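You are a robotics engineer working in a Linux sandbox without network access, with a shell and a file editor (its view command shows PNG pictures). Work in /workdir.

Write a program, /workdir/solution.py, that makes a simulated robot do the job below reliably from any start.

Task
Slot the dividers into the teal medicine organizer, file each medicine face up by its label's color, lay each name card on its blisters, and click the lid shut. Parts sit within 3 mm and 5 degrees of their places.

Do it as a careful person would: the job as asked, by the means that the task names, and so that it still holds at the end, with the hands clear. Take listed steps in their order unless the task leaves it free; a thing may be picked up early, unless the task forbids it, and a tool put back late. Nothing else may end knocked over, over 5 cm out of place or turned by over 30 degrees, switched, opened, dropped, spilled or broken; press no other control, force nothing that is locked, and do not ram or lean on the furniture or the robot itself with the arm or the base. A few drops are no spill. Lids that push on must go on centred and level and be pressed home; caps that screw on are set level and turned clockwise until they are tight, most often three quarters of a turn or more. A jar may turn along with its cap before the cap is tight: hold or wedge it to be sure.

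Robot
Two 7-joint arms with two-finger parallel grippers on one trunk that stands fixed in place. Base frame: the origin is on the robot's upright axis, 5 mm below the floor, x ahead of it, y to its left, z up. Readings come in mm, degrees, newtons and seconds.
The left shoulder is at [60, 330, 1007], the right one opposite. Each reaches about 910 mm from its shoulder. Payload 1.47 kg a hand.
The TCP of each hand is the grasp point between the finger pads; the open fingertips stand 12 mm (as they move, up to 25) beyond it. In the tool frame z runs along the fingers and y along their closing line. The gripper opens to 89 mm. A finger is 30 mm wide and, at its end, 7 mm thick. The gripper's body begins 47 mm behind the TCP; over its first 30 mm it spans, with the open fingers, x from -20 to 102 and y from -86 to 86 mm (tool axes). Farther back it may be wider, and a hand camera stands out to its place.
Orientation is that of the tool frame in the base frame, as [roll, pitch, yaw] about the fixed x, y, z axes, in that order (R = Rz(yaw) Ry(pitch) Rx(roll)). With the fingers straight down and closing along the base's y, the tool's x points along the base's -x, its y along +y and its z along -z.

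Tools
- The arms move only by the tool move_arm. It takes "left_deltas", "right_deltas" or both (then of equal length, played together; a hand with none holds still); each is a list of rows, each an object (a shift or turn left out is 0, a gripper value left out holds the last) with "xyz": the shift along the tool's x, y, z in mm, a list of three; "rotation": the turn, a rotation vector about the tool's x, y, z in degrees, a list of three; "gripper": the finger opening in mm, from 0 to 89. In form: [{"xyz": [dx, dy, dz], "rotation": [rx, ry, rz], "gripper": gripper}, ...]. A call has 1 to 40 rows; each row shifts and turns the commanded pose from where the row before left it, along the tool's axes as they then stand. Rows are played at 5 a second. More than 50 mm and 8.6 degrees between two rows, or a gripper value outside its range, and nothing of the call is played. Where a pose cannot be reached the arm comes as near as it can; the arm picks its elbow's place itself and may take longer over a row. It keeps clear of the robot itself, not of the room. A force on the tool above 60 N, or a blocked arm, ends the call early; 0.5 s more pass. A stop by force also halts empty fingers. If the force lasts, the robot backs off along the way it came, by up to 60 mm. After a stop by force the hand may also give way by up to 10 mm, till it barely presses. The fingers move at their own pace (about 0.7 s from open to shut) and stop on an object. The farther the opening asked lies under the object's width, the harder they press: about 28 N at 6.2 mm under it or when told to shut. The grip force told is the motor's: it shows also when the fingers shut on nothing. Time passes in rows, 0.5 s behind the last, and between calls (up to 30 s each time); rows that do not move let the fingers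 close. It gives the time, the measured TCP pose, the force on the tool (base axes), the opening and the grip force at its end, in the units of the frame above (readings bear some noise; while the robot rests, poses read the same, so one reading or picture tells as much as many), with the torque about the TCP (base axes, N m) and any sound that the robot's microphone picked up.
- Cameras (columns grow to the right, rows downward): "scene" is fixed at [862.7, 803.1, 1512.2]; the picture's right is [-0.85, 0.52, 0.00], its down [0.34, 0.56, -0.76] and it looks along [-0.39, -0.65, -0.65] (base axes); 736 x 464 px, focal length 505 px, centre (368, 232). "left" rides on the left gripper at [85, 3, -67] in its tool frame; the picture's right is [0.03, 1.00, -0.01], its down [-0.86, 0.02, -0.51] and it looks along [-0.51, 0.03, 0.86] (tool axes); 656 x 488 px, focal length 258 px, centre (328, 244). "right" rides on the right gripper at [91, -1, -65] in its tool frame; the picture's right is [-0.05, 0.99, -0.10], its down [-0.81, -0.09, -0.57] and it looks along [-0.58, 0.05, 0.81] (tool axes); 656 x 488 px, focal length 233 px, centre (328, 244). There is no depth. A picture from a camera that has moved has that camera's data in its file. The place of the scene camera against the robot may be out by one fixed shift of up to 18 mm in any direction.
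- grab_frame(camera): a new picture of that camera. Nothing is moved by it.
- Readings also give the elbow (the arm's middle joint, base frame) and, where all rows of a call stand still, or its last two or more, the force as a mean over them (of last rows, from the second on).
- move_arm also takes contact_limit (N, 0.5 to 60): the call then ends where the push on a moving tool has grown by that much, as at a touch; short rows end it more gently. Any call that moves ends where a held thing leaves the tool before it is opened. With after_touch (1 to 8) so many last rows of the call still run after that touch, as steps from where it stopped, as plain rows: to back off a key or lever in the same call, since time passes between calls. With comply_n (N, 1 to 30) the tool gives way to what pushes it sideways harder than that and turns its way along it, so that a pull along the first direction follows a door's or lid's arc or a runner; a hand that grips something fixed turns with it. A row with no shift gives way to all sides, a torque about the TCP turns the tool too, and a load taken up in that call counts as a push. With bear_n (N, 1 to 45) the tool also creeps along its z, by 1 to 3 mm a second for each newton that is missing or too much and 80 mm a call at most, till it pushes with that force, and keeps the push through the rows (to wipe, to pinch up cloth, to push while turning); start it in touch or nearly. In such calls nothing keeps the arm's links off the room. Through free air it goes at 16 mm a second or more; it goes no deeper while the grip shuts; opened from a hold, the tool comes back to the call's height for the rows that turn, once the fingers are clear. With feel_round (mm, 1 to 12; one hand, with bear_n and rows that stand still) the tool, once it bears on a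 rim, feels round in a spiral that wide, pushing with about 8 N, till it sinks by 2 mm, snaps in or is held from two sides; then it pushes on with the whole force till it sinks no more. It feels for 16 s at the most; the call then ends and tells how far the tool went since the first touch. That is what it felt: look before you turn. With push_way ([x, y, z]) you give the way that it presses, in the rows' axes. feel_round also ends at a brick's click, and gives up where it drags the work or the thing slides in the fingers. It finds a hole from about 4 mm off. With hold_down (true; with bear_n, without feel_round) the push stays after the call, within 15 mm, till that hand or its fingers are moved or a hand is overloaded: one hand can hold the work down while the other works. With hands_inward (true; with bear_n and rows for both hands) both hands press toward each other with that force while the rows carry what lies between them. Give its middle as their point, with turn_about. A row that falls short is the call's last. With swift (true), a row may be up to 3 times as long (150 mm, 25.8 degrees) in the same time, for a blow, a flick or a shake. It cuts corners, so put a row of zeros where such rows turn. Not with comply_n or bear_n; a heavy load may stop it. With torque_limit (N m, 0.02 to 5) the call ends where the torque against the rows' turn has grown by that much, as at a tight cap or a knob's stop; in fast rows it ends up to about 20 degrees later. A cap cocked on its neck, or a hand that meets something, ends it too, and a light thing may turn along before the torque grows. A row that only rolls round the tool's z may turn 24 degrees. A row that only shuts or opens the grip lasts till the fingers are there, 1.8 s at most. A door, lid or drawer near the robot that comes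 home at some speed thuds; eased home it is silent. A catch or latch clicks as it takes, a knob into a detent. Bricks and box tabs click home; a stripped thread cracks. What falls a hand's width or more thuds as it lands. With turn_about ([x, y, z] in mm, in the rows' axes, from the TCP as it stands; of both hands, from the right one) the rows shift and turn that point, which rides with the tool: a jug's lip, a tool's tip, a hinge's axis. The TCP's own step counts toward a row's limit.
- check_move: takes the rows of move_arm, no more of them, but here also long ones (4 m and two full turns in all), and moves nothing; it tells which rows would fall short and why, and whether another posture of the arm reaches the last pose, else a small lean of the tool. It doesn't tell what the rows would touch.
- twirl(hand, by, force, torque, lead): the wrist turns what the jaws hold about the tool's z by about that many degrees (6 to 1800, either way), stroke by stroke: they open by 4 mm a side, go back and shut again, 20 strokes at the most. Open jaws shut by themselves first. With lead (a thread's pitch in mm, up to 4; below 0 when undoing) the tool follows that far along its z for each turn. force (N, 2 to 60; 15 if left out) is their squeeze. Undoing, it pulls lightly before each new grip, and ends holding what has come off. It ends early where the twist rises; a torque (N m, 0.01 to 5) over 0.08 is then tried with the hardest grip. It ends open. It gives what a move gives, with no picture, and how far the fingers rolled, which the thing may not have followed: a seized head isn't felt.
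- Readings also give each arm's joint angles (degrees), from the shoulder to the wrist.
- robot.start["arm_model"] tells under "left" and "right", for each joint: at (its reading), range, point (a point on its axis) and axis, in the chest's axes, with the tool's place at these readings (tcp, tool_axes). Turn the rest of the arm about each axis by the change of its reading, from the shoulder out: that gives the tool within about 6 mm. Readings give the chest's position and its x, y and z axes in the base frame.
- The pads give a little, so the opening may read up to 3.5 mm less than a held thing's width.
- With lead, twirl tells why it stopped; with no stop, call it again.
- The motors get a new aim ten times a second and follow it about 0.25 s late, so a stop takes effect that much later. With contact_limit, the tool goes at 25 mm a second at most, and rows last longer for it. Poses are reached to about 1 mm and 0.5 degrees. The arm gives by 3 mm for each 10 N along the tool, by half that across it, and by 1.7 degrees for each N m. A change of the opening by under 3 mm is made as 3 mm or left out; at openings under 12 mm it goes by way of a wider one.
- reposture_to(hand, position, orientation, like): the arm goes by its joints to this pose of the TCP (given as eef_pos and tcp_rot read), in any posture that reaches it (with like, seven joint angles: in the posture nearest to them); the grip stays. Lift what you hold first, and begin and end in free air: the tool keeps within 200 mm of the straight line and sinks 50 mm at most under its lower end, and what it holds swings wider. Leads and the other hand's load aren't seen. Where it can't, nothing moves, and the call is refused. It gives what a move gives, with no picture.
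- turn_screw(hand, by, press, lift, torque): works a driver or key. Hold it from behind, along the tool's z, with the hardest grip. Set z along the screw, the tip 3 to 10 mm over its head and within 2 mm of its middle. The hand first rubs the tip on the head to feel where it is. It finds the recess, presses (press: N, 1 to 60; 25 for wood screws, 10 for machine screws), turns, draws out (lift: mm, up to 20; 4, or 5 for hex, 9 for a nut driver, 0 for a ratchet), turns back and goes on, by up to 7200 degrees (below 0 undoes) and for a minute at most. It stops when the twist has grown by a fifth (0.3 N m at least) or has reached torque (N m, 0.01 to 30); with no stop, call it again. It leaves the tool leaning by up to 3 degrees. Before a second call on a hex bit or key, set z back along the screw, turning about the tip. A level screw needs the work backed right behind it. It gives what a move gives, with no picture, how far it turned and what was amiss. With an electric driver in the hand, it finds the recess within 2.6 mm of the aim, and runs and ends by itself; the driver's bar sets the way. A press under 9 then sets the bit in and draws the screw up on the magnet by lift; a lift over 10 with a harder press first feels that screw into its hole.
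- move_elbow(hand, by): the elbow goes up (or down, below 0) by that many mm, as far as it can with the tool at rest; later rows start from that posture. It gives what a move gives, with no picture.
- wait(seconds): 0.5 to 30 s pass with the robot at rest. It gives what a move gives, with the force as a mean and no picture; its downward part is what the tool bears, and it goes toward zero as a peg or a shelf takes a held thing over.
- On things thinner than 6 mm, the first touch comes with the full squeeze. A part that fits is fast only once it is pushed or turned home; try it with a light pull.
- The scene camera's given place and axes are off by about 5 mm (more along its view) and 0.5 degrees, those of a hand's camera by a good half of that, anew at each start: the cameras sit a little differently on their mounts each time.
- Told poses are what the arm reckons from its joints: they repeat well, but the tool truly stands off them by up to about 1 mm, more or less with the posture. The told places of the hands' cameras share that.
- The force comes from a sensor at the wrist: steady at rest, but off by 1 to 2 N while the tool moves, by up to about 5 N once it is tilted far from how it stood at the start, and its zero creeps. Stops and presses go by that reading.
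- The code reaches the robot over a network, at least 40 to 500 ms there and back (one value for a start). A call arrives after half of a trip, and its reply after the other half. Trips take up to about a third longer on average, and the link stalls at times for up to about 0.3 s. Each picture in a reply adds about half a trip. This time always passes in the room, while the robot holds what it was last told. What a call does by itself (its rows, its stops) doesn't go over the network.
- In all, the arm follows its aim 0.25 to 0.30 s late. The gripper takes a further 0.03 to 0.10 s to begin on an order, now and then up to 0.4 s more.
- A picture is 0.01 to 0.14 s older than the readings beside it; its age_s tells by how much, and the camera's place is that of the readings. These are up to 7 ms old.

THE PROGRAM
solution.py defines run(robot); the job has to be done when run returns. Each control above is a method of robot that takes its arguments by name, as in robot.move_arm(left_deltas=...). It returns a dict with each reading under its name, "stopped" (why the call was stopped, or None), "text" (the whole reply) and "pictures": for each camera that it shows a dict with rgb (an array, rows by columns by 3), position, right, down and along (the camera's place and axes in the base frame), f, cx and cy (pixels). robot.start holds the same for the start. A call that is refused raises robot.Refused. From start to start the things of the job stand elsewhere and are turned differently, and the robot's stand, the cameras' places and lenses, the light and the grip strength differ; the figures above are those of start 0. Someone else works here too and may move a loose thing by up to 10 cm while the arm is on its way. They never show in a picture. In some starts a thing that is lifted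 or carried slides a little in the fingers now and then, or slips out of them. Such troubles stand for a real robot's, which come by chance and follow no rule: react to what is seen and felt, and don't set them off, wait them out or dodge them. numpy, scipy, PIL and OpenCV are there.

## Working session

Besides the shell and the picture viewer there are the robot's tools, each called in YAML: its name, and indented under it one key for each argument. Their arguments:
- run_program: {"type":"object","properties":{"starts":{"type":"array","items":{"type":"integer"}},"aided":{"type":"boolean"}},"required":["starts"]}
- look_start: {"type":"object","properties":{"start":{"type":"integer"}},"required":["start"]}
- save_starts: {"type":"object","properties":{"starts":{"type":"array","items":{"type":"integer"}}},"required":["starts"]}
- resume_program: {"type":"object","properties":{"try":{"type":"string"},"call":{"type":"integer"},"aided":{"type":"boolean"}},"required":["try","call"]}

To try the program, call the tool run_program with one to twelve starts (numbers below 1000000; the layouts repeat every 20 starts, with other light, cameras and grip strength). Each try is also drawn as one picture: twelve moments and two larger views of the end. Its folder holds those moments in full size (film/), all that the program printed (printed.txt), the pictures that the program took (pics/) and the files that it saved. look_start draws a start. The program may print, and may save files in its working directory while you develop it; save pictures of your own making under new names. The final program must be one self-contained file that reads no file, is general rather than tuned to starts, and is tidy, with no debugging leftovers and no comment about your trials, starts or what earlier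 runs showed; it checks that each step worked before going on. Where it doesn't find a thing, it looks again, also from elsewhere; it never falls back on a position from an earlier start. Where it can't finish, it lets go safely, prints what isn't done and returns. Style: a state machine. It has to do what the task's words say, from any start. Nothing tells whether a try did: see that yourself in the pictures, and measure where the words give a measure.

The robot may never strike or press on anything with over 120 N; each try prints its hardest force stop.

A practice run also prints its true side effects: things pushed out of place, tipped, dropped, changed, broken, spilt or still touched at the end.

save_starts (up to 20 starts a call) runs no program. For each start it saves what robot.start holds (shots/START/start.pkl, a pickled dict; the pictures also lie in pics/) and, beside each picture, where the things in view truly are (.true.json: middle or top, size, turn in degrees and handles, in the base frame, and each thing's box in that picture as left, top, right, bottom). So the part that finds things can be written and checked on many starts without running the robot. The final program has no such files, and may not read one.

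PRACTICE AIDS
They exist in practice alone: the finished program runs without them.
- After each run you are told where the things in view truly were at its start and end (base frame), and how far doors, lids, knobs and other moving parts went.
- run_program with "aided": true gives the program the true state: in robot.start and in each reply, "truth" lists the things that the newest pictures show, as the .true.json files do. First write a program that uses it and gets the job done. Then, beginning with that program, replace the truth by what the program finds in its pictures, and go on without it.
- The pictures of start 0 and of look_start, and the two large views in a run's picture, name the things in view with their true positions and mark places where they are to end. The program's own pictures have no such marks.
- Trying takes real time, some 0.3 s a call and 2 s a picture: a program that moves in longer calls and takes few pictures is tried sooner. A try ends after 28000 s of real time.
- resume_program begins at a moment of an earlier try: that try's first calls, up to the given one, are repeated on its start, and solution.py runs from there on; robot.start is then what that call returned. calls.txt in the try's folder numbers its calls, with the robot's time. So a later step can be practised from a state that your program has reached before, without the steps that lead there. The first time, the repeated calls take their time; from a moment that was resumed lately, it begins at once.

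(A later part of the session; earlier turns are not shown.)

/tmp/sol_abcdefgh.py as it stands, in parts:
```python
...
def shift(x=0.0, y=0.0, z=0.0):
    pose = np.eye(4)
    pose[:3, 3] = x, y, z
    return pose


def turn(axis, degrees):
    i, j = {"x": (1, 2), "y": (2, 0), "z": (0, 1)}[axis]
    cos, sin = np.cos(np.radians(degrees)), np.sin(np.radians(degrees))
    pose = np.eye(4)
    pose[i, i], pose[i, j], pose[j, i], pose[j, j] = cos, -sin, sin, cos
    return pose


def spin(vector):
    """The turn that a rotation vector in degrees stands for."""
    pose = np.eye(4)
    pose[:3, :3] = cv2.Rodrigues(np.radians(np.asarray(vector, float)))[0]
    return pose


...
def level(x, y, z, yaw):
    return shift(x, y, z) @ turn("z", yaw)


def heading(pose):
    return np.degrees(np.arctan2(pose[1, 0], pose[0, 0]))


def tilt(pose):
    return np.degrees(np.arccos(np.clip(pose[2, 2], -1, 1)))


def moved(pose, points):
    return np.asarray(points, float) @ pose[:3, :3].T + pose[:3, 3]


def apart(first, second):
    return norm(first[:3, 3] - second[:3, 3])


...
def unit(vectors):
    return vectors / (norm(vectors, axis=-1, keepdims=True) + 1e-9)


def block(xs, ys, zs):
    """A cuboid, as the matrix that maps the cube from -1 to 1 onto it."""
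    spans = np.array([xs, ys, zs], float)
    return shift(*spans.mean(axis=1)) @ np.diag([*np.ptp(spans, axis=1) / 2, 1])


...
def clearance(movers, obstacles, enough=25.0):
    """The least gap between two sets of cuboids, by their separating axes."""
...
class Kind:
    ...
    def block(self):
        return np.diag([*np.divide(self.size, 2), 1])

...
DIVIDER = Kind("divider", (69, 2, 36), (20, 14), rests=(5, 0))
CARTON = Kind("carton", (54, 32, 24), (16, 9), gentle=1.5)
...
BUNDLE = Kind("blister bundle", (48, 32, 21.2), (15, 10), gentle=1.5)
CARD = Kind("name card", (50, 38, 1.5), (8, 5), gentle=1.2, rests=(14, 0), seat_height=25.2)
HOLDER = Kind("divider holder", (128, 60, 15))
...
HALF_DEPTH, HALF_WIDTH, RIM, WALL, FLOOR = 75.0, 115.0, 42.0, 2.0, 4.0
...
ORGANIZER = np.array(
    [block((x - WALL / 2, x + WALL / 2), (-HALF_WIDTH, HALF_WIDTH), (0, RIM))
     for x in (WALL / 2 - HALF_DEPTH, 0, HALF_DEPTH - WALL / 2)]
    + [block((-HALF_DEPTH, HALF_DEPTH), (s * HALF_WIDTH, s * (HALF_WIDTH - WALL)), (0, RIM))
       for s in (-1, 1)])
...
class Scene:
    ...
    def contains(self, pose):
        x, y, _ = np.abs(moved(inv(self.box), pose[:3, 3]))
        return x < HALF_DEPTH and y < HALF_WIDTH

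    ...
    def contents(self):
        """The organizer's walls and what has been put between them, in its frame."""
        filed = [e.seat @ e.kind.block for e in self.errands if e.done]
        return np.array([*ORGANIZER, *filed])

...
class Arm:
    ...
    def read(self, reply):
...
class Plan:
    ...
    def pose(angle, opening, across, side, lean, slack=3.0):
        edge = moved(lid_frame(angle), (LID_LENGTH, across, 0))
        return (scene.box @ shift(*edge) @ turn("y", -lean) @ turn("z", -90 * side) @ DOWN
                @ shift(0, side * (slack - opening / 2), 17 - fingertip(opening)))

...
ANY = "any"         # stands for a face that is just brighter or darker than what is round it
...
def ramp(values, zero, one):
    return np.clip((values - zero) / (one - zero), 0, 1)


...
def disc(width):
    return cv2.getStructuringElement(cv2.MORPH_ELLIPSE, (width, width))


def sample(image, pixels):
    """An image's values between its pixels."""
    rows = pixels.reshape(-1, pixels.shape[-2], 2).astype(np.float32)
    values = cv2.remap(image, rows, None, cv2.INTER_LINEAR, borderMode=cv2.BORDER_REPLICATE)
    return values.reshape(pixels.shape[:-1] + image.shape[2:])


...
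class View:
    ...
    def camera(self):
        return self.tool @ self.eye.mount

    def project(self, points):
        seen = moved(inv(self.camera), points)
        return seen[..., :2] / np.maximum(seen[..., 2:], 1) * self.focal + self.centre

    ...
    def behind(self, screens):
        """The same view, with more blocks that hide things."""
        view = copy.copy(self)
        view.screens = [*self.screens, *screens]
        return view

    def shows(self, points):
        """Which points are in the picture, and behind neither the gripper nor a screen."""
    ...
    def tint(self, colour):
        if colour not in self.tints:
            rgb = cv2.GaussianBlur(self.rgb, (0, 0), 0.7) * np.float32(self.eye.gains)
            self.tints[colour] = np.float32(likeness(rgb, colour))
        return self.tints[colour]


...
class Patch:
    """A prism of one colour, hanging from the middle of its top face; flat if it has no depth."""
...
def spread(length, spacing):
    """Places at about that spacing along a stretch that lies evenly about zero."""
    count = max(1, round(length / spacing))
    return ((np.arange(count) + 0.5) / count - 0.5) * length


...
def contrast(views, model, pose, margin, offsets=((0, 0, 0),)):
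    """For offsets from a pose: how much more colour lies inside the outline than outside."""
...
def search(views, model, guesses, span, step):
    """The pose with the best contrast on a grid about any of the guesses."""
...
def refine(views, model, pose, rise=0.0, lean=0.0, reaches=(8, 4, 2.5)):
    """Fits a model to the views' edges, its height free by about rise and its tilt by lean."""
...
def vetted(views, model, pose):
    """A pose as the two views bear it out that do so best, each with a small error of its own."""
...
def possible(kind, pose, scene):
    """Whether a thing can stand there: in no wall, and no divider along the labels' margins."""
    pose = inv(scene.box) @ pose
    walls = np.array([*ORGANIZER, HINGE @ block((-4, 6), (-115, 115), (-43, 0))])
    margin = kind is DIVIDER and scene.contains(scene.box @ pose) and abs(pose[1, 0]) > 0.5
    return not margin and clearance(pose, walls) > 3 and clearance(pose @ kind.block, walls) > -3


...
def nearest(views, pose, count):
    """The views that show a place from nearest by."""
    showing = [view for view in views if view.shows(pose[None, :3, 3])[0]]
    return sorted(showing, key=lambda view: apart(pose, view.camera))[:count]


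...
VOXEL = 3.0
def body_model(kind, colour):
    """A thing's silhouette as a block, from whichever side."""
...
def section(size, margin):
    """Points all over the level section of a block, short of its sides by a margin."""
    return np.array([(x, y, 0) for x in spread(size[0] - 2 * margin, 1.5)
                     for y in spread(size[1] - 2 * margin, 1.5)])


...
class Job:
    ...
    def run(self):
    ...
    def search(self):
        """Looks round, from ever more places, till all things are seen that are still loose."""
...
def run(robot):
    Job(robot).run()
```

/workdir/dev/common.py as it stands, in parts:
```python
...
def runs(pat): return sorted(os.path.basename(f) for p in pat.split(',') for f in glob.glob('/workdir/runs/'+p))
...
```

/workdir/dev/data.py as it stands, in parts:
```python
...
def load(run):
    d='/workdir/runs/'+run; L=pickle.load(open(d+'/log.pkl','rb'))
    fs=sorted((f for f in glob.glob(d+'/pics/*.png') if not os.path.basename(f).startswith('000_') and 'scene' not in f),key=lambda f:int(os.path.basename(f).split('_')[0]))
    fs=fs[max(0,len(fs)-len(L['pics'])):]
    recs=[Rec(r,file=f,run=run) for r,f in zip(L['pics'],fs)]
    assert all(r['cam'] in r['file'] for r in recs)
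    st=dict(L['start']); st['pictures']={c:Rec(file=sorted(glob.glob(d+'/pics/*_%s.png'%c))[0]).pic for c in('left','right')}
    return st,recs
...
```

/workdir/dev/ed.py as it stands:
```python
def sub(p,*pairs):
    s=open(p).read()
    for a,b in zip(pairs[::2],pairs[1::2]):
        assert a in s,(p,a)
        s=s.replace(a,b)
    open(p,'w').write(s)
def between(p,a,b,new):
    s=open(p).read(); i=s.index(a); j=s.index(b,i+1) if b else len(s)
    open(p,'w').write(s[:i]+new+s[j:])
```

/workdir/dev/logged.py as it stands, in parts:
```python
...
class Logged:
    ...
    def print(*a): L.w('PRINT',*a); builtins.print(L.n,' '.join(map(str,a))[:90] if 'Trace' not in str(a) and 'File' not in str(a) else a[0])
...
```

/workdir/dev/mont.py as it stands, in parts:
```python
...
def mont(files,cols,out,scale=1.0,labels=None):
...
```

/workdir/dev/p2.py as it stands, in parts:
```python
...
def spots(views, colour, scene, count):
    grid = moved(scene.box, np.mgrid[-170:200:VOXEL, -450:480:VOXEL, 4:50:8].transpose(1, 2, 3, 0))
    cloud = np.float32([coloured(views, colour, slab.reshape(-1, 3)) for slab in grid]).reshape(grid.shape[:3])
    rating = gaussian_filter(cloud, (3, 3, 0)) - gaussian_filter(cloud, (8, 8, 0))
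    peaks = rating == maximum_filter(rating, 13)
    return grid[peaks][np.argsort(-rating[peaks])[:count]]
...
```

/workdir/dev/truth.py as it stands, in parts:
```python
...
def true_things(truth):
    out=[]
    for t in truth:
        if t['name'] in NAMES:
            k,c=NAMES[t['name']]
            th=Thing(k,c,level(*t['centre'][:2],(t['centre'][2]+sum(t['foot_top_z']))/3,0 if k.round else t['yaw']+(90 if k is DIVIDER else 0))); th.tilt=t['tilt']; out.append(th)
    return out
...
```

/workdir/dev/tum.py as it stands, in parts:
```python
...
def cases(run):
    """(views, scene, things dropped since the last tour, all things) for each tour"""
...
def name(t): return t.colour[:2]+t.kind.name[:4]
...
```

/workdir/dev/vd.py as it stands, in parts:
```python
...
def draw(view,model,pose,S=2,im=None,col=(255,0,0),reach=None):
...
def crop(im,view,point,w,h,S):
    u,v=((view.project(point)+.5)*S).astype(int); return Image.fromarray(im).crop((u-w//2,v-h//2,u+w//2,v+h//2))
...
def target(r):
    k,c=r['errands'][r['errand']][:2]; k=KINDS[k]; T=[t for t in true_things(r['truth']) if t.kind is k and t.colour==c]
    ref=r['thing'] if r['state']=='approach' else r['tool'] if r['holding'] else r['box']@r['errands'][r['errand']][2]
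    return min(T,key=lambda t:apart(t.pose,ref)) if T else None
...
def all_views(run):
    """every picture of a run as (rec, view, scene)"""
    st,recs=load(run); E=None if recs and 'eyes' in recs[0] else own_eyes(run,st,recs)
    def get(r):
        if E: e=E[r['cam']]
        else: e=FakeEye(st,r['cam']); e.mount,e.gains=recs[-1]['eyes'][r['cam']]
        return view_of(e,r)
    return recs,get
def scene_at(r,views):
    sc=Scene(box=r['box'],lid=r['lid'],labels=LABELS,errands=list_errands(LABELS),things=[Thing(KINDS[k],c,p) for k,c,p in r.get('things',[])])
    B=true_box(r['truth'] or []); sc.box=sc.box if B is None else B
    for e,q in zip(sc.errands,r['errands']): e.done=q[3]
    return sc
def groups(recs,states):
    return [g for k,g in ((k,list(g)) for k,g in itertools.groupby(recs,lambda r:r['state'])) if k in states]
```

```bash
cd /workdir/dev && cat > p3.py <<'EOF'
from p2 import *
_l=sol.likeness
def likeness(rgb,colour):
    if colour=='rough':
        smooth = np.log(cv2.GaussianBlur(rgb.min(axis=2), (0, 0), 0.8) + 40)
        relief = cv2.morphologyEx(smooth, cv2.MORPH_GRADIENT, disc(5))
        return ramp(relief,0.05,0.2)
    if colour=='dark': return 1-_l(rgb,ANY)
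    if colour=='foil':
        hue, saturation, value = cv2.split(cv2.cvtColor(rgb, cv2.COLOR_RGB2HSV))
        return ramp(saturation,0.25,0.1)*ramp(value,40,70)*ramp(value,190,140)
    return _l(rgb,colour)
sol.likeness=likeness
def one(run):
    out=[]
    for V,sc,new,U in cases(run):
        V=[v.behind(sc.box@sc.contents()) for v in V]; S={}
        for t in new:
            if t.tilt>10 and t.pose[2,3]>500 and not sc.contains(t.pose):
                o=[]
                for c in (t.colour,'rough','dark','foil','blank'):
                    if c not in S: S[c]=spots(V,c,sc,80)
                    ob=np.array([u.block for u in U if u is not t and u.tilt<10]+[sc.box@block((-75,75),(-115,115),(0,42))])
                    Q=[p for p in S[c] if clearance(shift(*p[:2],sc.counter+10),ob)>8]
                    o.append(c+' '+next((('%d d%.0f'%(i,norm((p-t.pose[:3,3])[:2]))) for i,p in enumerate(Q) if norm((p-t.pose[:3,3])[:2])<20),'-'))
                out.append('%s %s t%d: '%(run[9:],name(t),t.tilt)+' | '.join(o))
    return out
if __name__=='__main__': print('\n'.join(sum(Pool(2).map(one,runs('029_*'),1),[])))
EOF
time python3 p3.py
```

```text
523 blblis t90: blue 0 d14 | rough 1 d2 | dark 17 d19 | foil 0 d5 | blank -
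525 putub t180: purple 0 d8 | rough 1 d8 | dark - | foil - | blank 7 d1
525 piblis t90: pink 3 d11 | rough 0 d5 | dark 17 d9 | foil - | blank -
527 blblis t90: blue 1 d14 | rough 1 d8 | dark 5 d3 | foil 0 d11 | blank -
527 grblis t180: green - | rough - | dark 4 d18 | foil 2 d18 | blank -
531 grblis t90: green 2 d2 | rough 0 d2 | dark 1 d7 | foil - | blank -
531 blblis t90: blue 4 d9 | rough 0 d7 | dark 2 d5 | foil 2 d11 | blank -
531 blname t180: blue 20 d17 | rough - | dark - | foil - | blank 4 d1
534 piblis t180: pink - | rough 10 d18 | dark - | foil 10 d9 | blank 18 d12
real	0m21.787s
user	0m37.305s
sys	0m0.419s
```

```bash
cd /workdir/dev && cat > p3.py <<'EOF'
from p2 import *
def coloured(views, colour, points, prior=0.3):
    total, weights = prior, 1.0
    for view in views:
        weight = view.shows(points) * (1000 / norm(points - view.camera[:3, 3], axis=1)) ** 2
        total = total + weight * sample(view.tint(colour), view.project(points))
        weights = weights + weight
    return total / weights
def plates(views, kind, colour, scene, count):
    frame, size = kind.broadside
    grid = moved(scene.box, np.mgrid[-170:200:VOXEL, -450:480:VOXEL, 2:50:VOXEL].transpose(1, 2, 3, 0))
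    cloud = np.float32([coloured(views, colour, slab.reshape(-1, 3), 0.3 if colour=='blank' else 0.03) for slab in grid]).reshape(grid.shape[:3])
    samples = section(size, 3), Patch(colour, frame, size + 3, spacing=1).points
    bins = [spread(29 * VOXEL, VOXEL)[1:] - VOXEL / 2] * 3
    best=np.zeros(cloud.shape); which=np.zeros(cloud.shape,int); A=[turn('z',y) for y in range(0,180,12)]
    for i,axes in enumerate(A):
        inside, outside = (np.histogramdd(moved(axes, s), bins)[0] / len(s) for s in samples)
        ratings = fftconvolve(cloud, np.float32(inside - 0.8 * outside), "same")
        ratings[grid[..., 2] < scene.counter + 19] = 0;ratings[grid[..., 2] > scene.counter + 37] = 0
        which[ratings>best]=i; best=np.maximum(best,ratings)
    peaks = (best == maximum_filter(best, 11))&(best>0); o=np.argsort(-best[peaks])[:count]
    return grid[peaks][o],best[peaks][o],cloud,grid
def one(run):
    out=[];ims=[]
    for V,sc,new,U in cases(run):
        V=[v.behind(sc.box@sc.contents()) for v in V]
        for t in new:
            if t.tilt>10 and t.pose[2,3]>500 and t.kind is BUNDLE:
                c='blank' if t.tilt>150 else t.colour
                Q,r,cloud,grid=plates(V,t.kind,c,sc,60)
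                out.append('%s %s t%d in%d: '%(run[9:],name(t),t.tilt,sc.contains(t.pose))+next((('%d d%.0f z%.0f %.2f/%.2f'%(i,norm((p-t.pose[:3,3])[:2]),p[2]-t.pose[2,3],r[i],r[0])) for i,p in enumerate(Q) if norm((p-t.pose[:3,3])[:2])<14),'-'))
                g=np.arange(-50,50,.7); P=moved(level(*t.pose[:3,3],heading(sc.box)),np.stack(np.broadcast_arrays(-g[:,None],-g[None,:],10.6),-1))
                ims.append((Image.fromarray(np.uint8(255*np.clip((2 if c=='blank' else 2)*np.array([coloured(V,c,p) for p in P]),0,1))).convert('RGB'),run[9:]+name(t)))
    return out,ims
if __name__=='__main__':
    R=Pool(2).map(one,runs('029_*'),1); print('\n'.join(sum((r[0] for r in R),[]))); I=sum((r[1] for r in R),[]); mont([i[0] for i in I],6,'/workdir/tmp/m.png',1,[i[1] for i in I])
EOF
time python3 p3.py
```

```text
521 blblis t90 in1: 1 d14 z12 0.27/0.45
523 blblis t90 in0: 3 d10 z4 0.07/0.60
525 piblis t90 in0: 6 d3 z7 0.13/0.49
527 blblis t90 in0: 3 d1 z7 0.08/0.62
527 grblis t180 in0: 17 d1 z10 0.38/0.52
528 piblis t90 in1: 3 d2 z6 0.19/0.51
528 grblis t180 in1: 5 d1 z9 0.46/0.53
531 grblis t90 in0: 17 d2 z13 0.03/0.61
531 piblis t180 in1: 0 d2 z9 0.52/0.52
531 blblis t90 in0: 3 d6 z10 0.09/0.57
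534 piblis t180 in0: 1 d3 z10 0.55/0.55
537 blblis t90 in1: -
real	0m21.085s
user	0m37.853s
sys	0m1.725s
```

View /workdir/tmp/m.png

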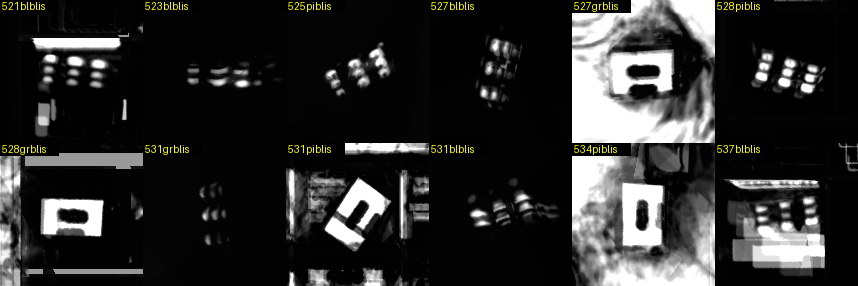

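```bash
cd /workdir/dev && cat > p4.py <<'EOF'
from p3 import *
def plates(views, kind, colour, scene, count=20):
    frame, size = kind.broadside
    grid = moved(scene.box, np.mgrid[-170:200:VOXEL, -450:480:VOXEL, 2:50:VOXEL].transpose(1, 2, 3, 0))
    cloud = np.float32([coloured(views, colour, slab.reshape(-1, 3), 0.3 if colour=='blank' else 0.03) for slab in grid]).reshape(grid.shape[:3])
    samples = section(size, 3), Patch(colour, frame, size + 3, kind.round, spacing=1).points
    bins = [spread(29 * VOXEL, VOXEL)[1:] - VOXEL / 2] * 3
    best=np.zeros(cloud.shape); which=np.zeros(cloud.shape,int); A=[turn('z',y) for y in range(0,180,12)]
    for i,axes in enumerate(A):
        inside, outside = (np.histogramdd(moved(axes, s), bins)[0] / len(s) for s in samples)
        ratings = fftconvolve(cloud, np.float32(inside - 0.8 * outside), "same")
        ratings[grid[..., 2] < scene.counter + 18] = 0
        which[ratings>best]=i; best=np.maximum(best,ratings)
    peaks = (best == maximum_filter(best, (11,11,30)))&(best>0); o=np.argsort(-best[peaks])[:count]
    return [level(*p,heading(scene.box))@A[i] for p,i in zip(grid[peaks][o],which[peaks][o])]
def guesses(V,kind,colour,sc):
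    model=body_model(kind,colour); out=[]
    S=plates(V,kind,colour,sc); B=plates(V,kind,'blank',sc)
    for k,face in enumerate(FACES[:6 if kind is CARTON else 4]):
        opts=[]
        for spot in B if k==1 and kind is BUNDLE else S:
            h=abs(face[2,:3]@kind.size)/2
            G=[level(*spot[:2,3],sc.counter+rest+h,yaw)@face for rest in ((FLOOR,RIM) if sc.contains(spot) else (0,)) for yaw in range(0,180,12)]
            near=nearest(V,shift(z=h)@G[0],4)
            p=search(near,model,G,15,2.5); opts.append((contrast(near,model,p,2.5)[0],k,p))
        out+=sorted(opts,key=lambda o:-o[0])
    return out
def one(run):
    out=[]
    for i,(V,sc,new,U) in enumerate(cases(run)):
        V=[v.behind(sc.box@sc.contents()) for v in V]
        for t in new:
            if t.tilt>10 and t.pose[2,3]>500 and t.kind is not CARD:
                t0=time.time(); G=guesses(V,t.kind,t.colour,sc); pickle.dump(G,open('/workdir/tmp/tg_%s_%s.pkl'%(run[9:],name(t)),'wb'))
                o=[]
                for k in range(6):
                    g=[x for x in G if x[1]==k]
                    if g: o.append(next(('k%d #%d d%.0f %.2f/%.2f'%(k,j,apart(x[2],t.pose),x[0],g[0][0]) for j,x in enumerate(g) if apart(x[2],t.pose)<9),'-'))
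                out.append('%s %s t%d in%d %.0fs: '%(run[9:],name(t),t.tilt,sc.contains(t.pose),time.time()-t0)+' | '.join(o))
    return out
if __name__=='__main__': print('\n'.join(sum(Pool(2).map(one,runs('029_*'),1),[])))
EOF
time python3 p4.py
```

```text
521 blblis t90 in1 17s: - | - | k2 #0 d2 0.20/0.20 | k3 #0 d1 0.21/0.21
523 blblis t90 in0 17s: - | - | k2 #1 d8 0.11/0.14 | -
523 recart t90 in1 20s: - | - | - | - | k4 #0 d1 0.58/0.58 | k5 #0 d1 0.58/0.58
525 yepot t90 in1 21s: k0 #0 d6 0.35/0.35 | k1 #0 d6 0.35/0.35 | k2 #0 d2 0.56/0.56 | k3 #0 d1 0.53/0.53
525 putub t180 in0 20s: k0 #0 d3 0.38/0.38 | k1 #0 d1 0.38/0.38 | k2 #0 d6 0.24/0.24 | k3 #1 d6 0.22/0.22
525 piblis t90 in0 15s: k0 #5 d7 0.05/0.18 | - | k2 #0 d2 0.14/0.14 | k3 #2 d1 0.11/0.12
527 blblis t90 in0 17s: k0 #2 d6 0.06/0.23 | - | k2 #0 d1 0.11/0.11 | k3 #2 d9 0.08/0.10
527 grblis t180 in0 19s: - | - | - | -
527 putub t90 in1 22s: k0 #0 d3 0.35/0.35 | k1 #0 d3 0.35/0.35 | k2 #0 d1 0.45/0.45 | k3 #0 d2 0.47/0.47
528 piblis t90 in1 17s: k0 #1 d6 0.16/0.20 | - | k2 #0 d2 0.19/0.19 | k3 #0 d2 0.21/0.21
528 putub t90 in1 22s: k0 #0 d4 0.39/0.39 | k1 #0 d3 0.36/0.36 | k2 #0 d4 0.57/0.57 | k3 #0 d1 0.54/0.54
528 grblis t180 in1 22s: - | k1 #0 d1 0.17/0.17 | - | -
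531 grblis t90 in0 21s: - | - | k2 #4 d6 0.07/0.11 | -
531 piblis t180 in1 19s: - | k1 #0 d1 0.24/0.24 | k2 #6 d6 0.05/0.10 | -
531 recart t18 in1 23s: - | - | - | - | - | -
531 blblis t90 in0 17s: k0 #2 d9 0.06/0.21 | - | k2 #0 d3 0.13/0.13 | k3 #1 d8 0.09/0.10
534 piblis t180 in0 19s: - | k1 #0 d2 0.13/0.13 | - | -
537 blblis t90 in1 17s: - | - | - | -
real	2m55.713s
user	5m40.074s
sys	0m3.285s
```

```bash
cd /workdir/dev; cat > p5.py <<'EOF'
from p4 import *
def marked(views,kind,colour,pose):
    points = moved(pose @ shift(z=kind.size[2] / 2), section(kind.size, 6))
    facing = [view for view in views if unit(moved(inv(pose), view.camera[:3, 3]))[2] > 0.3]
    return np.mean(coloured(facing, "white line" if kind is CARTON else colour, points, 0.07))
def fitfree(views,kind,colour,pose,scene):
    model=body_model(kind,colour)
    pose = refine(views, model, pose, rise=30, lean=30, reaches=(5, 4, 2.5)).pose
    if kind.round and abs(pose[2,2])<.7:
        pose=pose@turn('z',np.degrees(np.arctan2(pose[2,1],pose[2,0])))
    axis = np.abs(pose[2, :3]).argmax()
    if abs(pose[2, axis]) > np.cos(np.radians(12)):
        levelling = spin(np.degrees(np.cross(pose[:3, axis], (0, 0, np.sign(pose[2, axis])))))
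        pose[:3, :3] = levelling[:3, :3] @ pose[:3, :3]
        pose = refine(views, model, pose, rise=30, reaches=(4, 2.5)).pose
        rests = (FLOOR, RIM) if scene.contains(pose) else (0, HOLDER.size[2])
        gap = min((scene.counter + rest + kind.size[axis] / 2 - pose[2, 3] for rest in rests), key=abs)
        pose = refine(views, model, shift(z=gap * (abs(gap) < 4)) @ pose, reaches=(4, 2.5)).pose
    return pose
def one(run):
    out=[];ims=[]
    for i,(V,sc,new,U) in enumerate(cases(run)):
        V=[v.behind(sc.box@sc.contents()) for v in V]
        for t in new:
            if t.tilt>10 and t.pose[2,3]>500 and t.kind is not CARD:
                G=pickle.load(open('/workdir/tmp/tg_%s_%s.pkl'%(run[9:],name(t)),'rb')); model=body_model(t.kind,t.colour); R=[]
                for k in range(6):
                    for c,_,p in [x for x in G if x[1]==k][:5]:
                        N=nearest(V,p,5); p=fitfree(N,t.kind,t.colour,p,sc); f=vetted(N,model,p); a=refine(N,model,p,reaches=(2.5,))
                        m=[marked(V,t.kind,t.colour,p@turn('x',x)) for x in(0,180)]
                        R.append((a.share*contrast(N,model,p,2)[0],'k%d d%.0f t%.0f s%.2f/%.2f r%.2f c%.2f m%.2f/%.2f p%d'%(k,apart(p,t.pose),tilt(p),f.share,a.share,f.rating,contrast(N,model,p,2)[0],*m,possible(t.kind,p,sc)),p))
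                R.sort(key=lambda r:-r[0]); ok=lambda r:apart(r[2],t.pose)<6 and abs(abs(tilt(r[2])-90)-abs(t.tilt-90))<12
                out.append('%s %s t%d: T '%(run[9:],name(t),t.tilt)+next(('#%d '%j+r[1] for j,r in enumerate(R) if ok(r)),'-')+' | F '+next((r[1] for r in R if not ok(r)),'-'))
    return out
if __name__=='__main__': print('\n'.join(sum(Pool(2).map(one,runs('029_*'),1),[])))
EOF
time python3 p5.py
```

```text
multiprocessing.pool.RemoteTraceback: 
"""
Traceback (most recent call last):
  File "/workdir/dev/p5.py", line 29, in one
    N=nearest(V,p,5); p=fitfree(N,t.kind,t.colour,p,sc); f=vetted(N,model,p); a=refine(N,model,p,reaches=(2.5,))
                        ~~~~~~~^^^^^^^^^^^^^^^^^^^^^^^^
  File "/workdir/dev/p5.py", line 8, in fitfree
    pose = refine(views, model, pose, rise=30, lean=30, reaches=(5, 4, 2.5)).pose
           ~~~~~~^^^^^^^^^^^^^^^^^^^^^^^^^^^^^^^^^^^^^^^^^^^^^^^^^^^^^^^^^^^
  File "/tmp/sol_abcdefgh.py", line 1027, in refine
    hits = np.concatenate([(e.weights > 0.3) & (np.abs(e.misses(posed(change))) < 1.5) for e in edges])
ValueError: need at least one array to concatenate
"""

The above exception was the direct cause of the following exception:

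Traceback (most recent call last):
  File "/workdir/dev/p5.py", line 35, in <module>
    if __name__=='__main__': print('\n'.join(sum(Pool(2).map(one,runs('029_*'),1),[])))
                                                 ~~~~~~~~~~~^^^^^^^^^^^^^^^^^^^^^
ValueError: need at least one array to concatenate

real	0m37.019s
user	1m4.023s
sys	0m0.658s
```

```bash
cd /workdir/dev && sed -i 's/N=nearest(V,p,5); p=fitfree/N=nearest(V,p,5) or V[:1]; p=fitfree/' p5.py && time python3 p5.py
```

```text
521 blblis t90: T #2 k3 d2 t90 s0.63/0.41 r0.18 c0.18 m0.01/0.07 p1 | F k2 d4 t76 s0.70/0.49 r0.22 c0.20 m0.07/0.02 p1
523 blblis t90: T - | F k0 d675 t0 s0.36/0.44 r0.09 c0.19 m0.81/0.07 p1
523 recart t90: T #0 k4 d1 t90 s0.88/0.77 r0.63 c0.59 m0.00/0.03 p1 | F k0 d12 t18 s0.40/0.34 r0.15 c0.26 m0.07/0.07 p1
525 yepot t90: T #0 k3 d1 t90 s0.82/0.72 r0.53 c0.56 m0.66/0.06 p1 | F k1 d3 t180 s0.45/0.41 r0.18 c0.28 m0.07/0.76 p1
525 putub t180: T #0 k0 d3 t0 s0.75/0.57 r0.34 c0.36 m0.00/0.07 p1 | F k3 d216 t104 s0.20/0.35 r0.06 c0.23 m0.07/0.29 p0
525 piblis t90: T #0 k2 d1 t90 s0.42/0.41 r0.10 c0.14 m0.07/0.01 p1 | F k1 d125 t166 s0.57/0.27 r0.12 c0.10 m0.07/0.00 p1
527 blblis t90: T #3 k2 d2 t90 s0.55/0.35 r0.10 c0.08 m0.07/0.00 p1 | F k1 d254 t180 s0.42/0.41 r0.11 c0.26 m0.07/0.00 p0
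527 grblis t180: T - | F k1 d371 t180 s0.42/0.41 r0.11 c0.26 m0.07/0.00 p0
527 putub t90: T #0 k2 d1 t90 s0.77/0.56 r0.53 c0.45 m0.02/0.03 p1 | F k0 d4 t0 s0.51/0.47 r0.19 c0.32 m0.83/0.07 p1
528 piblis t90: T #0 k3 d1 t90 s0.55/0.45 r0.20 c0.23 m0.21/0.00 p1 | F k0 d1 t0 s0.58/0.34 r0.25 c0.18 m0.23/0.07 p1
528 putub t90: T #0 k3 d1 t90 s0.73/0.71 r0.45 c0.53 m0.09/0.07 p1 | F k0 d4 t0 s0.63/0.50 r0.26 c0.32 m0.68/0.07 p1
528 grblis t180: T #2 k1 d2 t180 s0.36/0.32 r0.07 c0.14 m0.07/0.00 p1 | F k2 d149 t73 s0.42/0.35 r0.09 c0.18 m0.07/0.63 p0
531 grblis t90: T #6 k2 d6 t90 s0.26/0.23 r0.02 c0.08 m0.07/0.00 p1 | F k1 d363 t180 s0.90/0.60 r0.24 c0.25 m0.07/0.00 p1
531 piblis t180: T #0 k1 d0 t180 s0.91/0.60 r0.24 c0.25 m0.07/0.00 p1 | F k1 d152 t180 s0.56/0.31 r0.13 c0.23 m0.07/0.00 p1
531 recart t18: T #0 k1 d0 t163 s0.99/0.94 r0.90 c0.83 m0.07/0.09 p1 | F k2 d8 t90 s0.74/0.53 r0.56 c0.45 m0.07/0.05 p1
531 blblis t90: T #3 k2 d2 t90 s0.40/0.30 r0.08 c0.13 m0.08/0.00 p1 | F k1 d231 t180 s0.22/0.46 r0.05 c0.21 m0.07/0.03 p0
534 piblis t180: T #1 k1 d0 t180 s0.70/0.35 r0.22 c0.19 m0.07/0.00 p1 | F k0 d457 t0 s0.39/0.38 r0.12 c0.23 m0.58/0.07 p1
537 blblis t90: T - | F k3 d14 t90 s0.36/0.27 r0.07 c0.10 m0.37/0.08 p1
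real	0m48.801s
user	1m31.921s
sys	0m0.682s
```

```bash
cd /workdir/dev && cat > p6.py <<'EOF'
from p5 import *
ims=[];lab=[]
for run,nm in (('525','piblis'),('527','blblis'),('531','grblis'),('523','blblis'),('527','grblis')):
    for V,sc,new,U in cases('029_start'+run):
        for t in new:
            if name(t)==nm:
                for v in nearest(V,t.pose,6):
                    ims.append(crop(draw(v,None,None,2),v,t.pose[:3,3],200,170,2)); lab.append('%s %.0f'%(run,apart(v.camera,t.pose)))
                while len(ims)%6: ims.append(ims[-1]); lab.append('')
mont(ims,6,'/workdir/tmp/m.png',1,lab)
EOF
python3 p6.py
```

```text
(no output)
```

View /workdir/tmp/m.png

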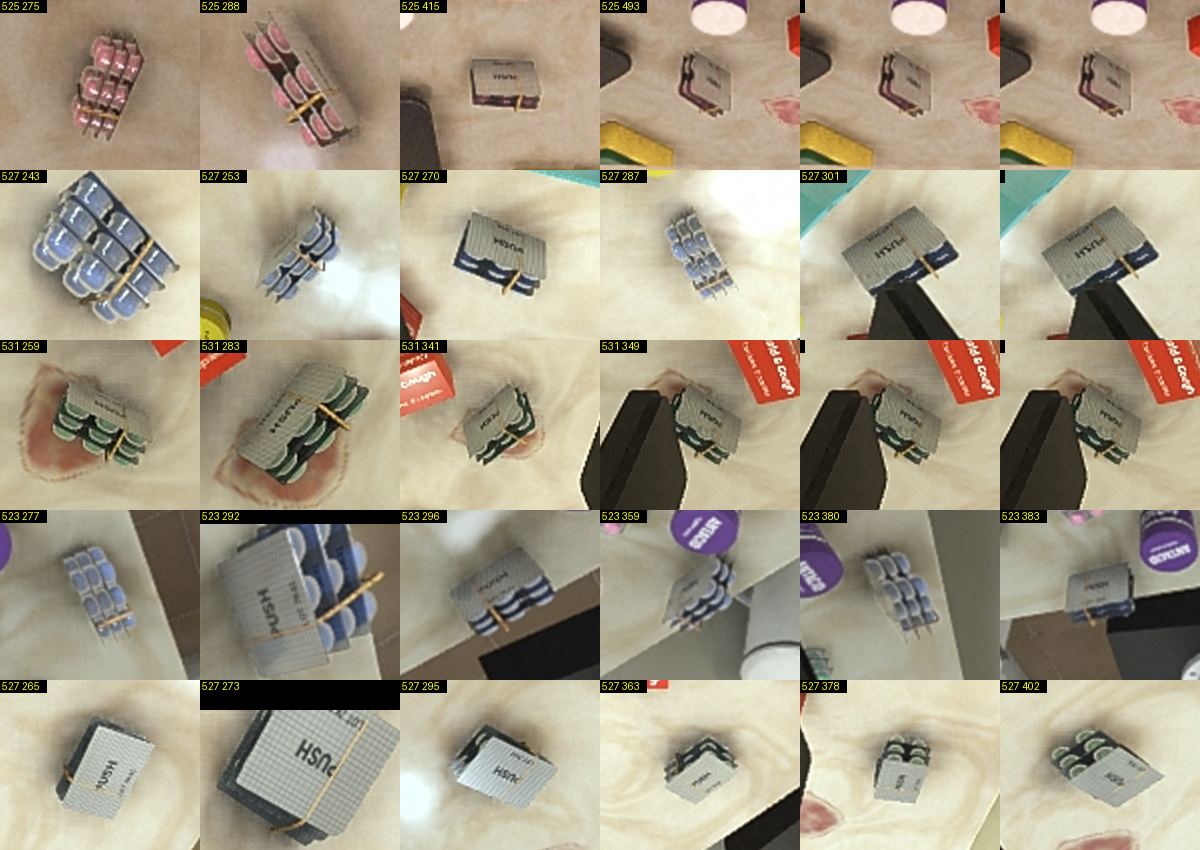

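```bash
cd /workdir/dev && cat >> ed.py <<'EOF'
import os
def S(f,*pairs):
    p='/workdir/dev/src/'+[x for x in os.listdir('/workdir/dev/src') if x.startswith(f)][0]; s=open(p).read()
    for a,b in zip(pairs[::2],pairs[1::2]):
        assert s.count(a)==1,(s.count(a),a); s=s.replace(a,b)
    open(p,'w').write(s)
def B(f,a,b,new): between('/workdir/dev/src/'+[x for x in os.listdir('/workdir/dev/src') if x.startswith(f)][0],a,b,new)
EOF
cat t_meas.py; ls t_*; cat > p7.py <<'EOF'
from p4 import *
def halves(views,kind,colour,pose):
    P=section(kind.size, 3); points = moved(pose @ shift(z=kind.size[2] / 2), P)
    facing = [view for view in views if unit(moved(inv(pose), view.camera[:3, 3]))[2] > 0.3]
    c=coloured(facing, "white line" if kind is CARTON else colour, points, 0.04)+0*P[:,0]
    return c.mean(),min(c[P[:,1]>0].mean(),c[P[:,1]<0].mean())
def one(run):
    recs,get=all_views(run); out=[]
    for g in groups(recs,('survey','approach','check')):
        if not g[-1]['truth']: continue
        V=[get(r) for r in g]; sc=scene_at(g[-1],V); st=g[0]['state']
        T=[target(g[-1])] if st!='survey' else {(t.kind,t.colour):t for r in g for t in true_things(r['truth'])}.values()
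        for t in T:
            if t and t.kind not in(DIVIDER,HOLDER) and t.tilt<5:
                N=nearest([v.behind(sc.box@ORGANIZER) for v in V],t.pose@shift(z=t.kind.size[2]/2),3)
                out.append((t.kind.name,st,*halves(N,t.kind,t.colour,t.pose)))
    return out
if __name__=='__main__':
    R=sum(Pool(2).map(one,runs('007_*,008_*,012_*,016_*,024_*,027_*,028_*'),1),[])
    for k in sorted({r[:2] for r in R}):
        a=np.array([r[2:] for r in R if r[:2]==k]); print(k,len(a),np.sort(a[:,0])[[0,1,2,len(a)//2]],np.sort(a[:,1])[[0,1,2,len(a)//2]])
EOF
time python3 p7.py
```

```text
import os; os.environ['OMP_NUM_THREADS']='1'
from vd import *
from multiprocessing import Pool
def one(run):
    out=[]
    try: recs,get=all_views(run)
    except Exception as e: return out
    for g in groups(recs,sys.argv[2].split(',')):
        g=g[:2]; r=g[-1]
        if len(g)<2 or not r['truth'] or tilt(r['thing'])>15: continue
        V=[get(q) for q in g]; sc=scene_at(r,V); k,c,seat,_=r['errands'][r['errand']]; k=KINDS[k]; t=target(r)
        if t is None: continue
        if r['state']=='check': th=Thing(k,c,sc.box@level(*seat[:3,3],round(heading(inv(sc.box)@t.pose)/90)*90)); V=[v.behind(sc.box@sc.contents()) for v in V]
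        else:
            th=Thing(k,c,r['thing']); sc.things=[u for u in sc.things if apart(u.pose,th.pose)>1]; V=[v.behind(sc.obstacles(lid=False)) for v in V]
        f=measure(V,th,sc); there=apart(t.pose,th.pose)<10 and t.tilt<10
        out.append((run,r['n'],k.name,there,f and f.share,f and (inv(r['tool'])@f.pose-inv(r['tool'])@t.pose)[:3,3],f and (inv(t.pose)@f.pose)[:3,3]))
    return out
cv2.setNumThreads(1)
R=sum(Pool(2).map(one,runs(sys.argv[1]),1),[])
for k in KINDS:
    A=[r for r in R if r[2]==k and r[3] and r[4]]
    if A: E=np.array([r[5] for r in A]); print(k,len(A),np.sort([r[4] for r in A])[:5],E.mean(0),E.std(0),np.abs(E).max(0))
for r in R:
    if (r[3] and not r[4]) or (r[4] and norm(r[5])>float((sys.argv+[3])[3])): print(r)
t_b1.py
t_b2.py
t_b3.py
t_box.py
t_carry.py
t_check.py
t_dec.py
t_div.py
t_div2.py
t_div3.py
t_drops.py
t_fallen.py
t_fallen2.py
t_fill.py
t_hand.py
t_hover.py
t_lost.py
t_meas.py
t_plan.py
t_post.py
t_rel.py
t_ribs.py
t_show.py
t_slide.py
t_stats.py
t_survey.py
t_tour.py
t_tumble.pymultiprocessing.pool.RemoteTraceback: 
"""
Traceback (most recent call last):
  File "/workdir/dev/p7.py", line 8, in one
    recs,get=all_views(run); out=[]
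             ~~~~~~~~~^^^^^
  File "/workdir/dev/vd.py", line 66, in all_views
    st,recs=load(run); E=None if recs and 'eyes' in recs[0] else own_eyes(run,st,recs)
                                                                 ~~~~~~~~^^^^^^^^^^^^^
  File "/workdir/dev/vd.py", line 40, in own_eyes
    e.find_mount(V); e.balance(V[0],find_organizer(V[0]).pose)
    ~~~~~~~~~~~~^^^
  File "/tmp/sol_abcdefgh.py", line 1056, in find_mount
    view = copy.copy(views[0])
                     ~~~~~^^^
IndexError: list index out of range
"""

The above exception was the direct cause of the following exception:

Traceback (most recent call last):
  File "/workdir/dev/p7.py", line 19, in <module>
    R=sum(Pool(2).map(one,runs('007_*,008_*,012_*,016_*,024_*,027_*,028_*'),1),[])
          ~~~~~~~~~~~^^^^^^^^^^^^^^^^^^^^^^^^^^^^^^^^^^^^^^^^^^^^^^^^^^^^^^^^^
IndexError: list index out of range

real	0m37.840s
user	1m5.646s
sys	0m2.559s
```

```bash
cd /workdir/dev && sed -i 's/^    recs,get=all_views(run); out=\[\]/    out=[]\n    try: recs,get=all_views(run)\n    except Exception: return []/' p7.py && python3 p7.py 2>&1 | tail -16
```

```text
('blister bundle', 'approach') 124 [0.12 0.2  0.21 0.28] [0.13 0.18 0.22 0.29]
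('blister bundle', 'check') 118 [0.15 0.15 0.17 0.28] [0.14 0.15 0.18 0.29]
('blister bundle', 'survey') 129 [0.12 0.12 0.13 0.27] [0.1  0.12 0.12 0.28]
('carton', 'approach') 41 [0.05 0.05 0.05 0.09] [0.   0.   0.   0.02]
('carton', 'check') 40 [0.05 0.05 0.06 0.09] [0.   0.   0.   0.02]
('carton', 'survey') 43 [0.04 0.05 0.05 0.08] [0.   0.   0.   0.01]
('name card', 'approach') 90 [0.26 0.34 0.42 0.71] [0.14 0.16 0.3  0.66]
('name card', 'check') 88 [0.44 0.61 0.62 0.74] [0.32 0.54 0.54 0.7 ]
('name card', 'survey') 129 [0.15 0.23 0.29 0.62] [0.09 0.17 0.24 0.57]
('pot', 'approach') 42 [0.03 0.03 0.05 0.56] [0.   0.   0.03 0.52]
('pot', 'check') 40 [0.19 0.2  0.22 0.59] [0.04 0.04 0.04 0.46]
('pot', 'survey') 43 [0.3  0.58 0.62 0.87] [0.3  0.49 0.56 0.84]
('tub', 'approach') 44 [0.2  0.22 0.26 0.62] [0.16 0.17 0.22 0.56]
('tub', 'check') 41 [0.16 0.28 0.28 0.5 ] [0.1  0.14 0.15 0.41]
('tub', 'survey') 43 [0.54 0.59 0.6  0.75] [0.5  0.56 0.58 0.73]
```

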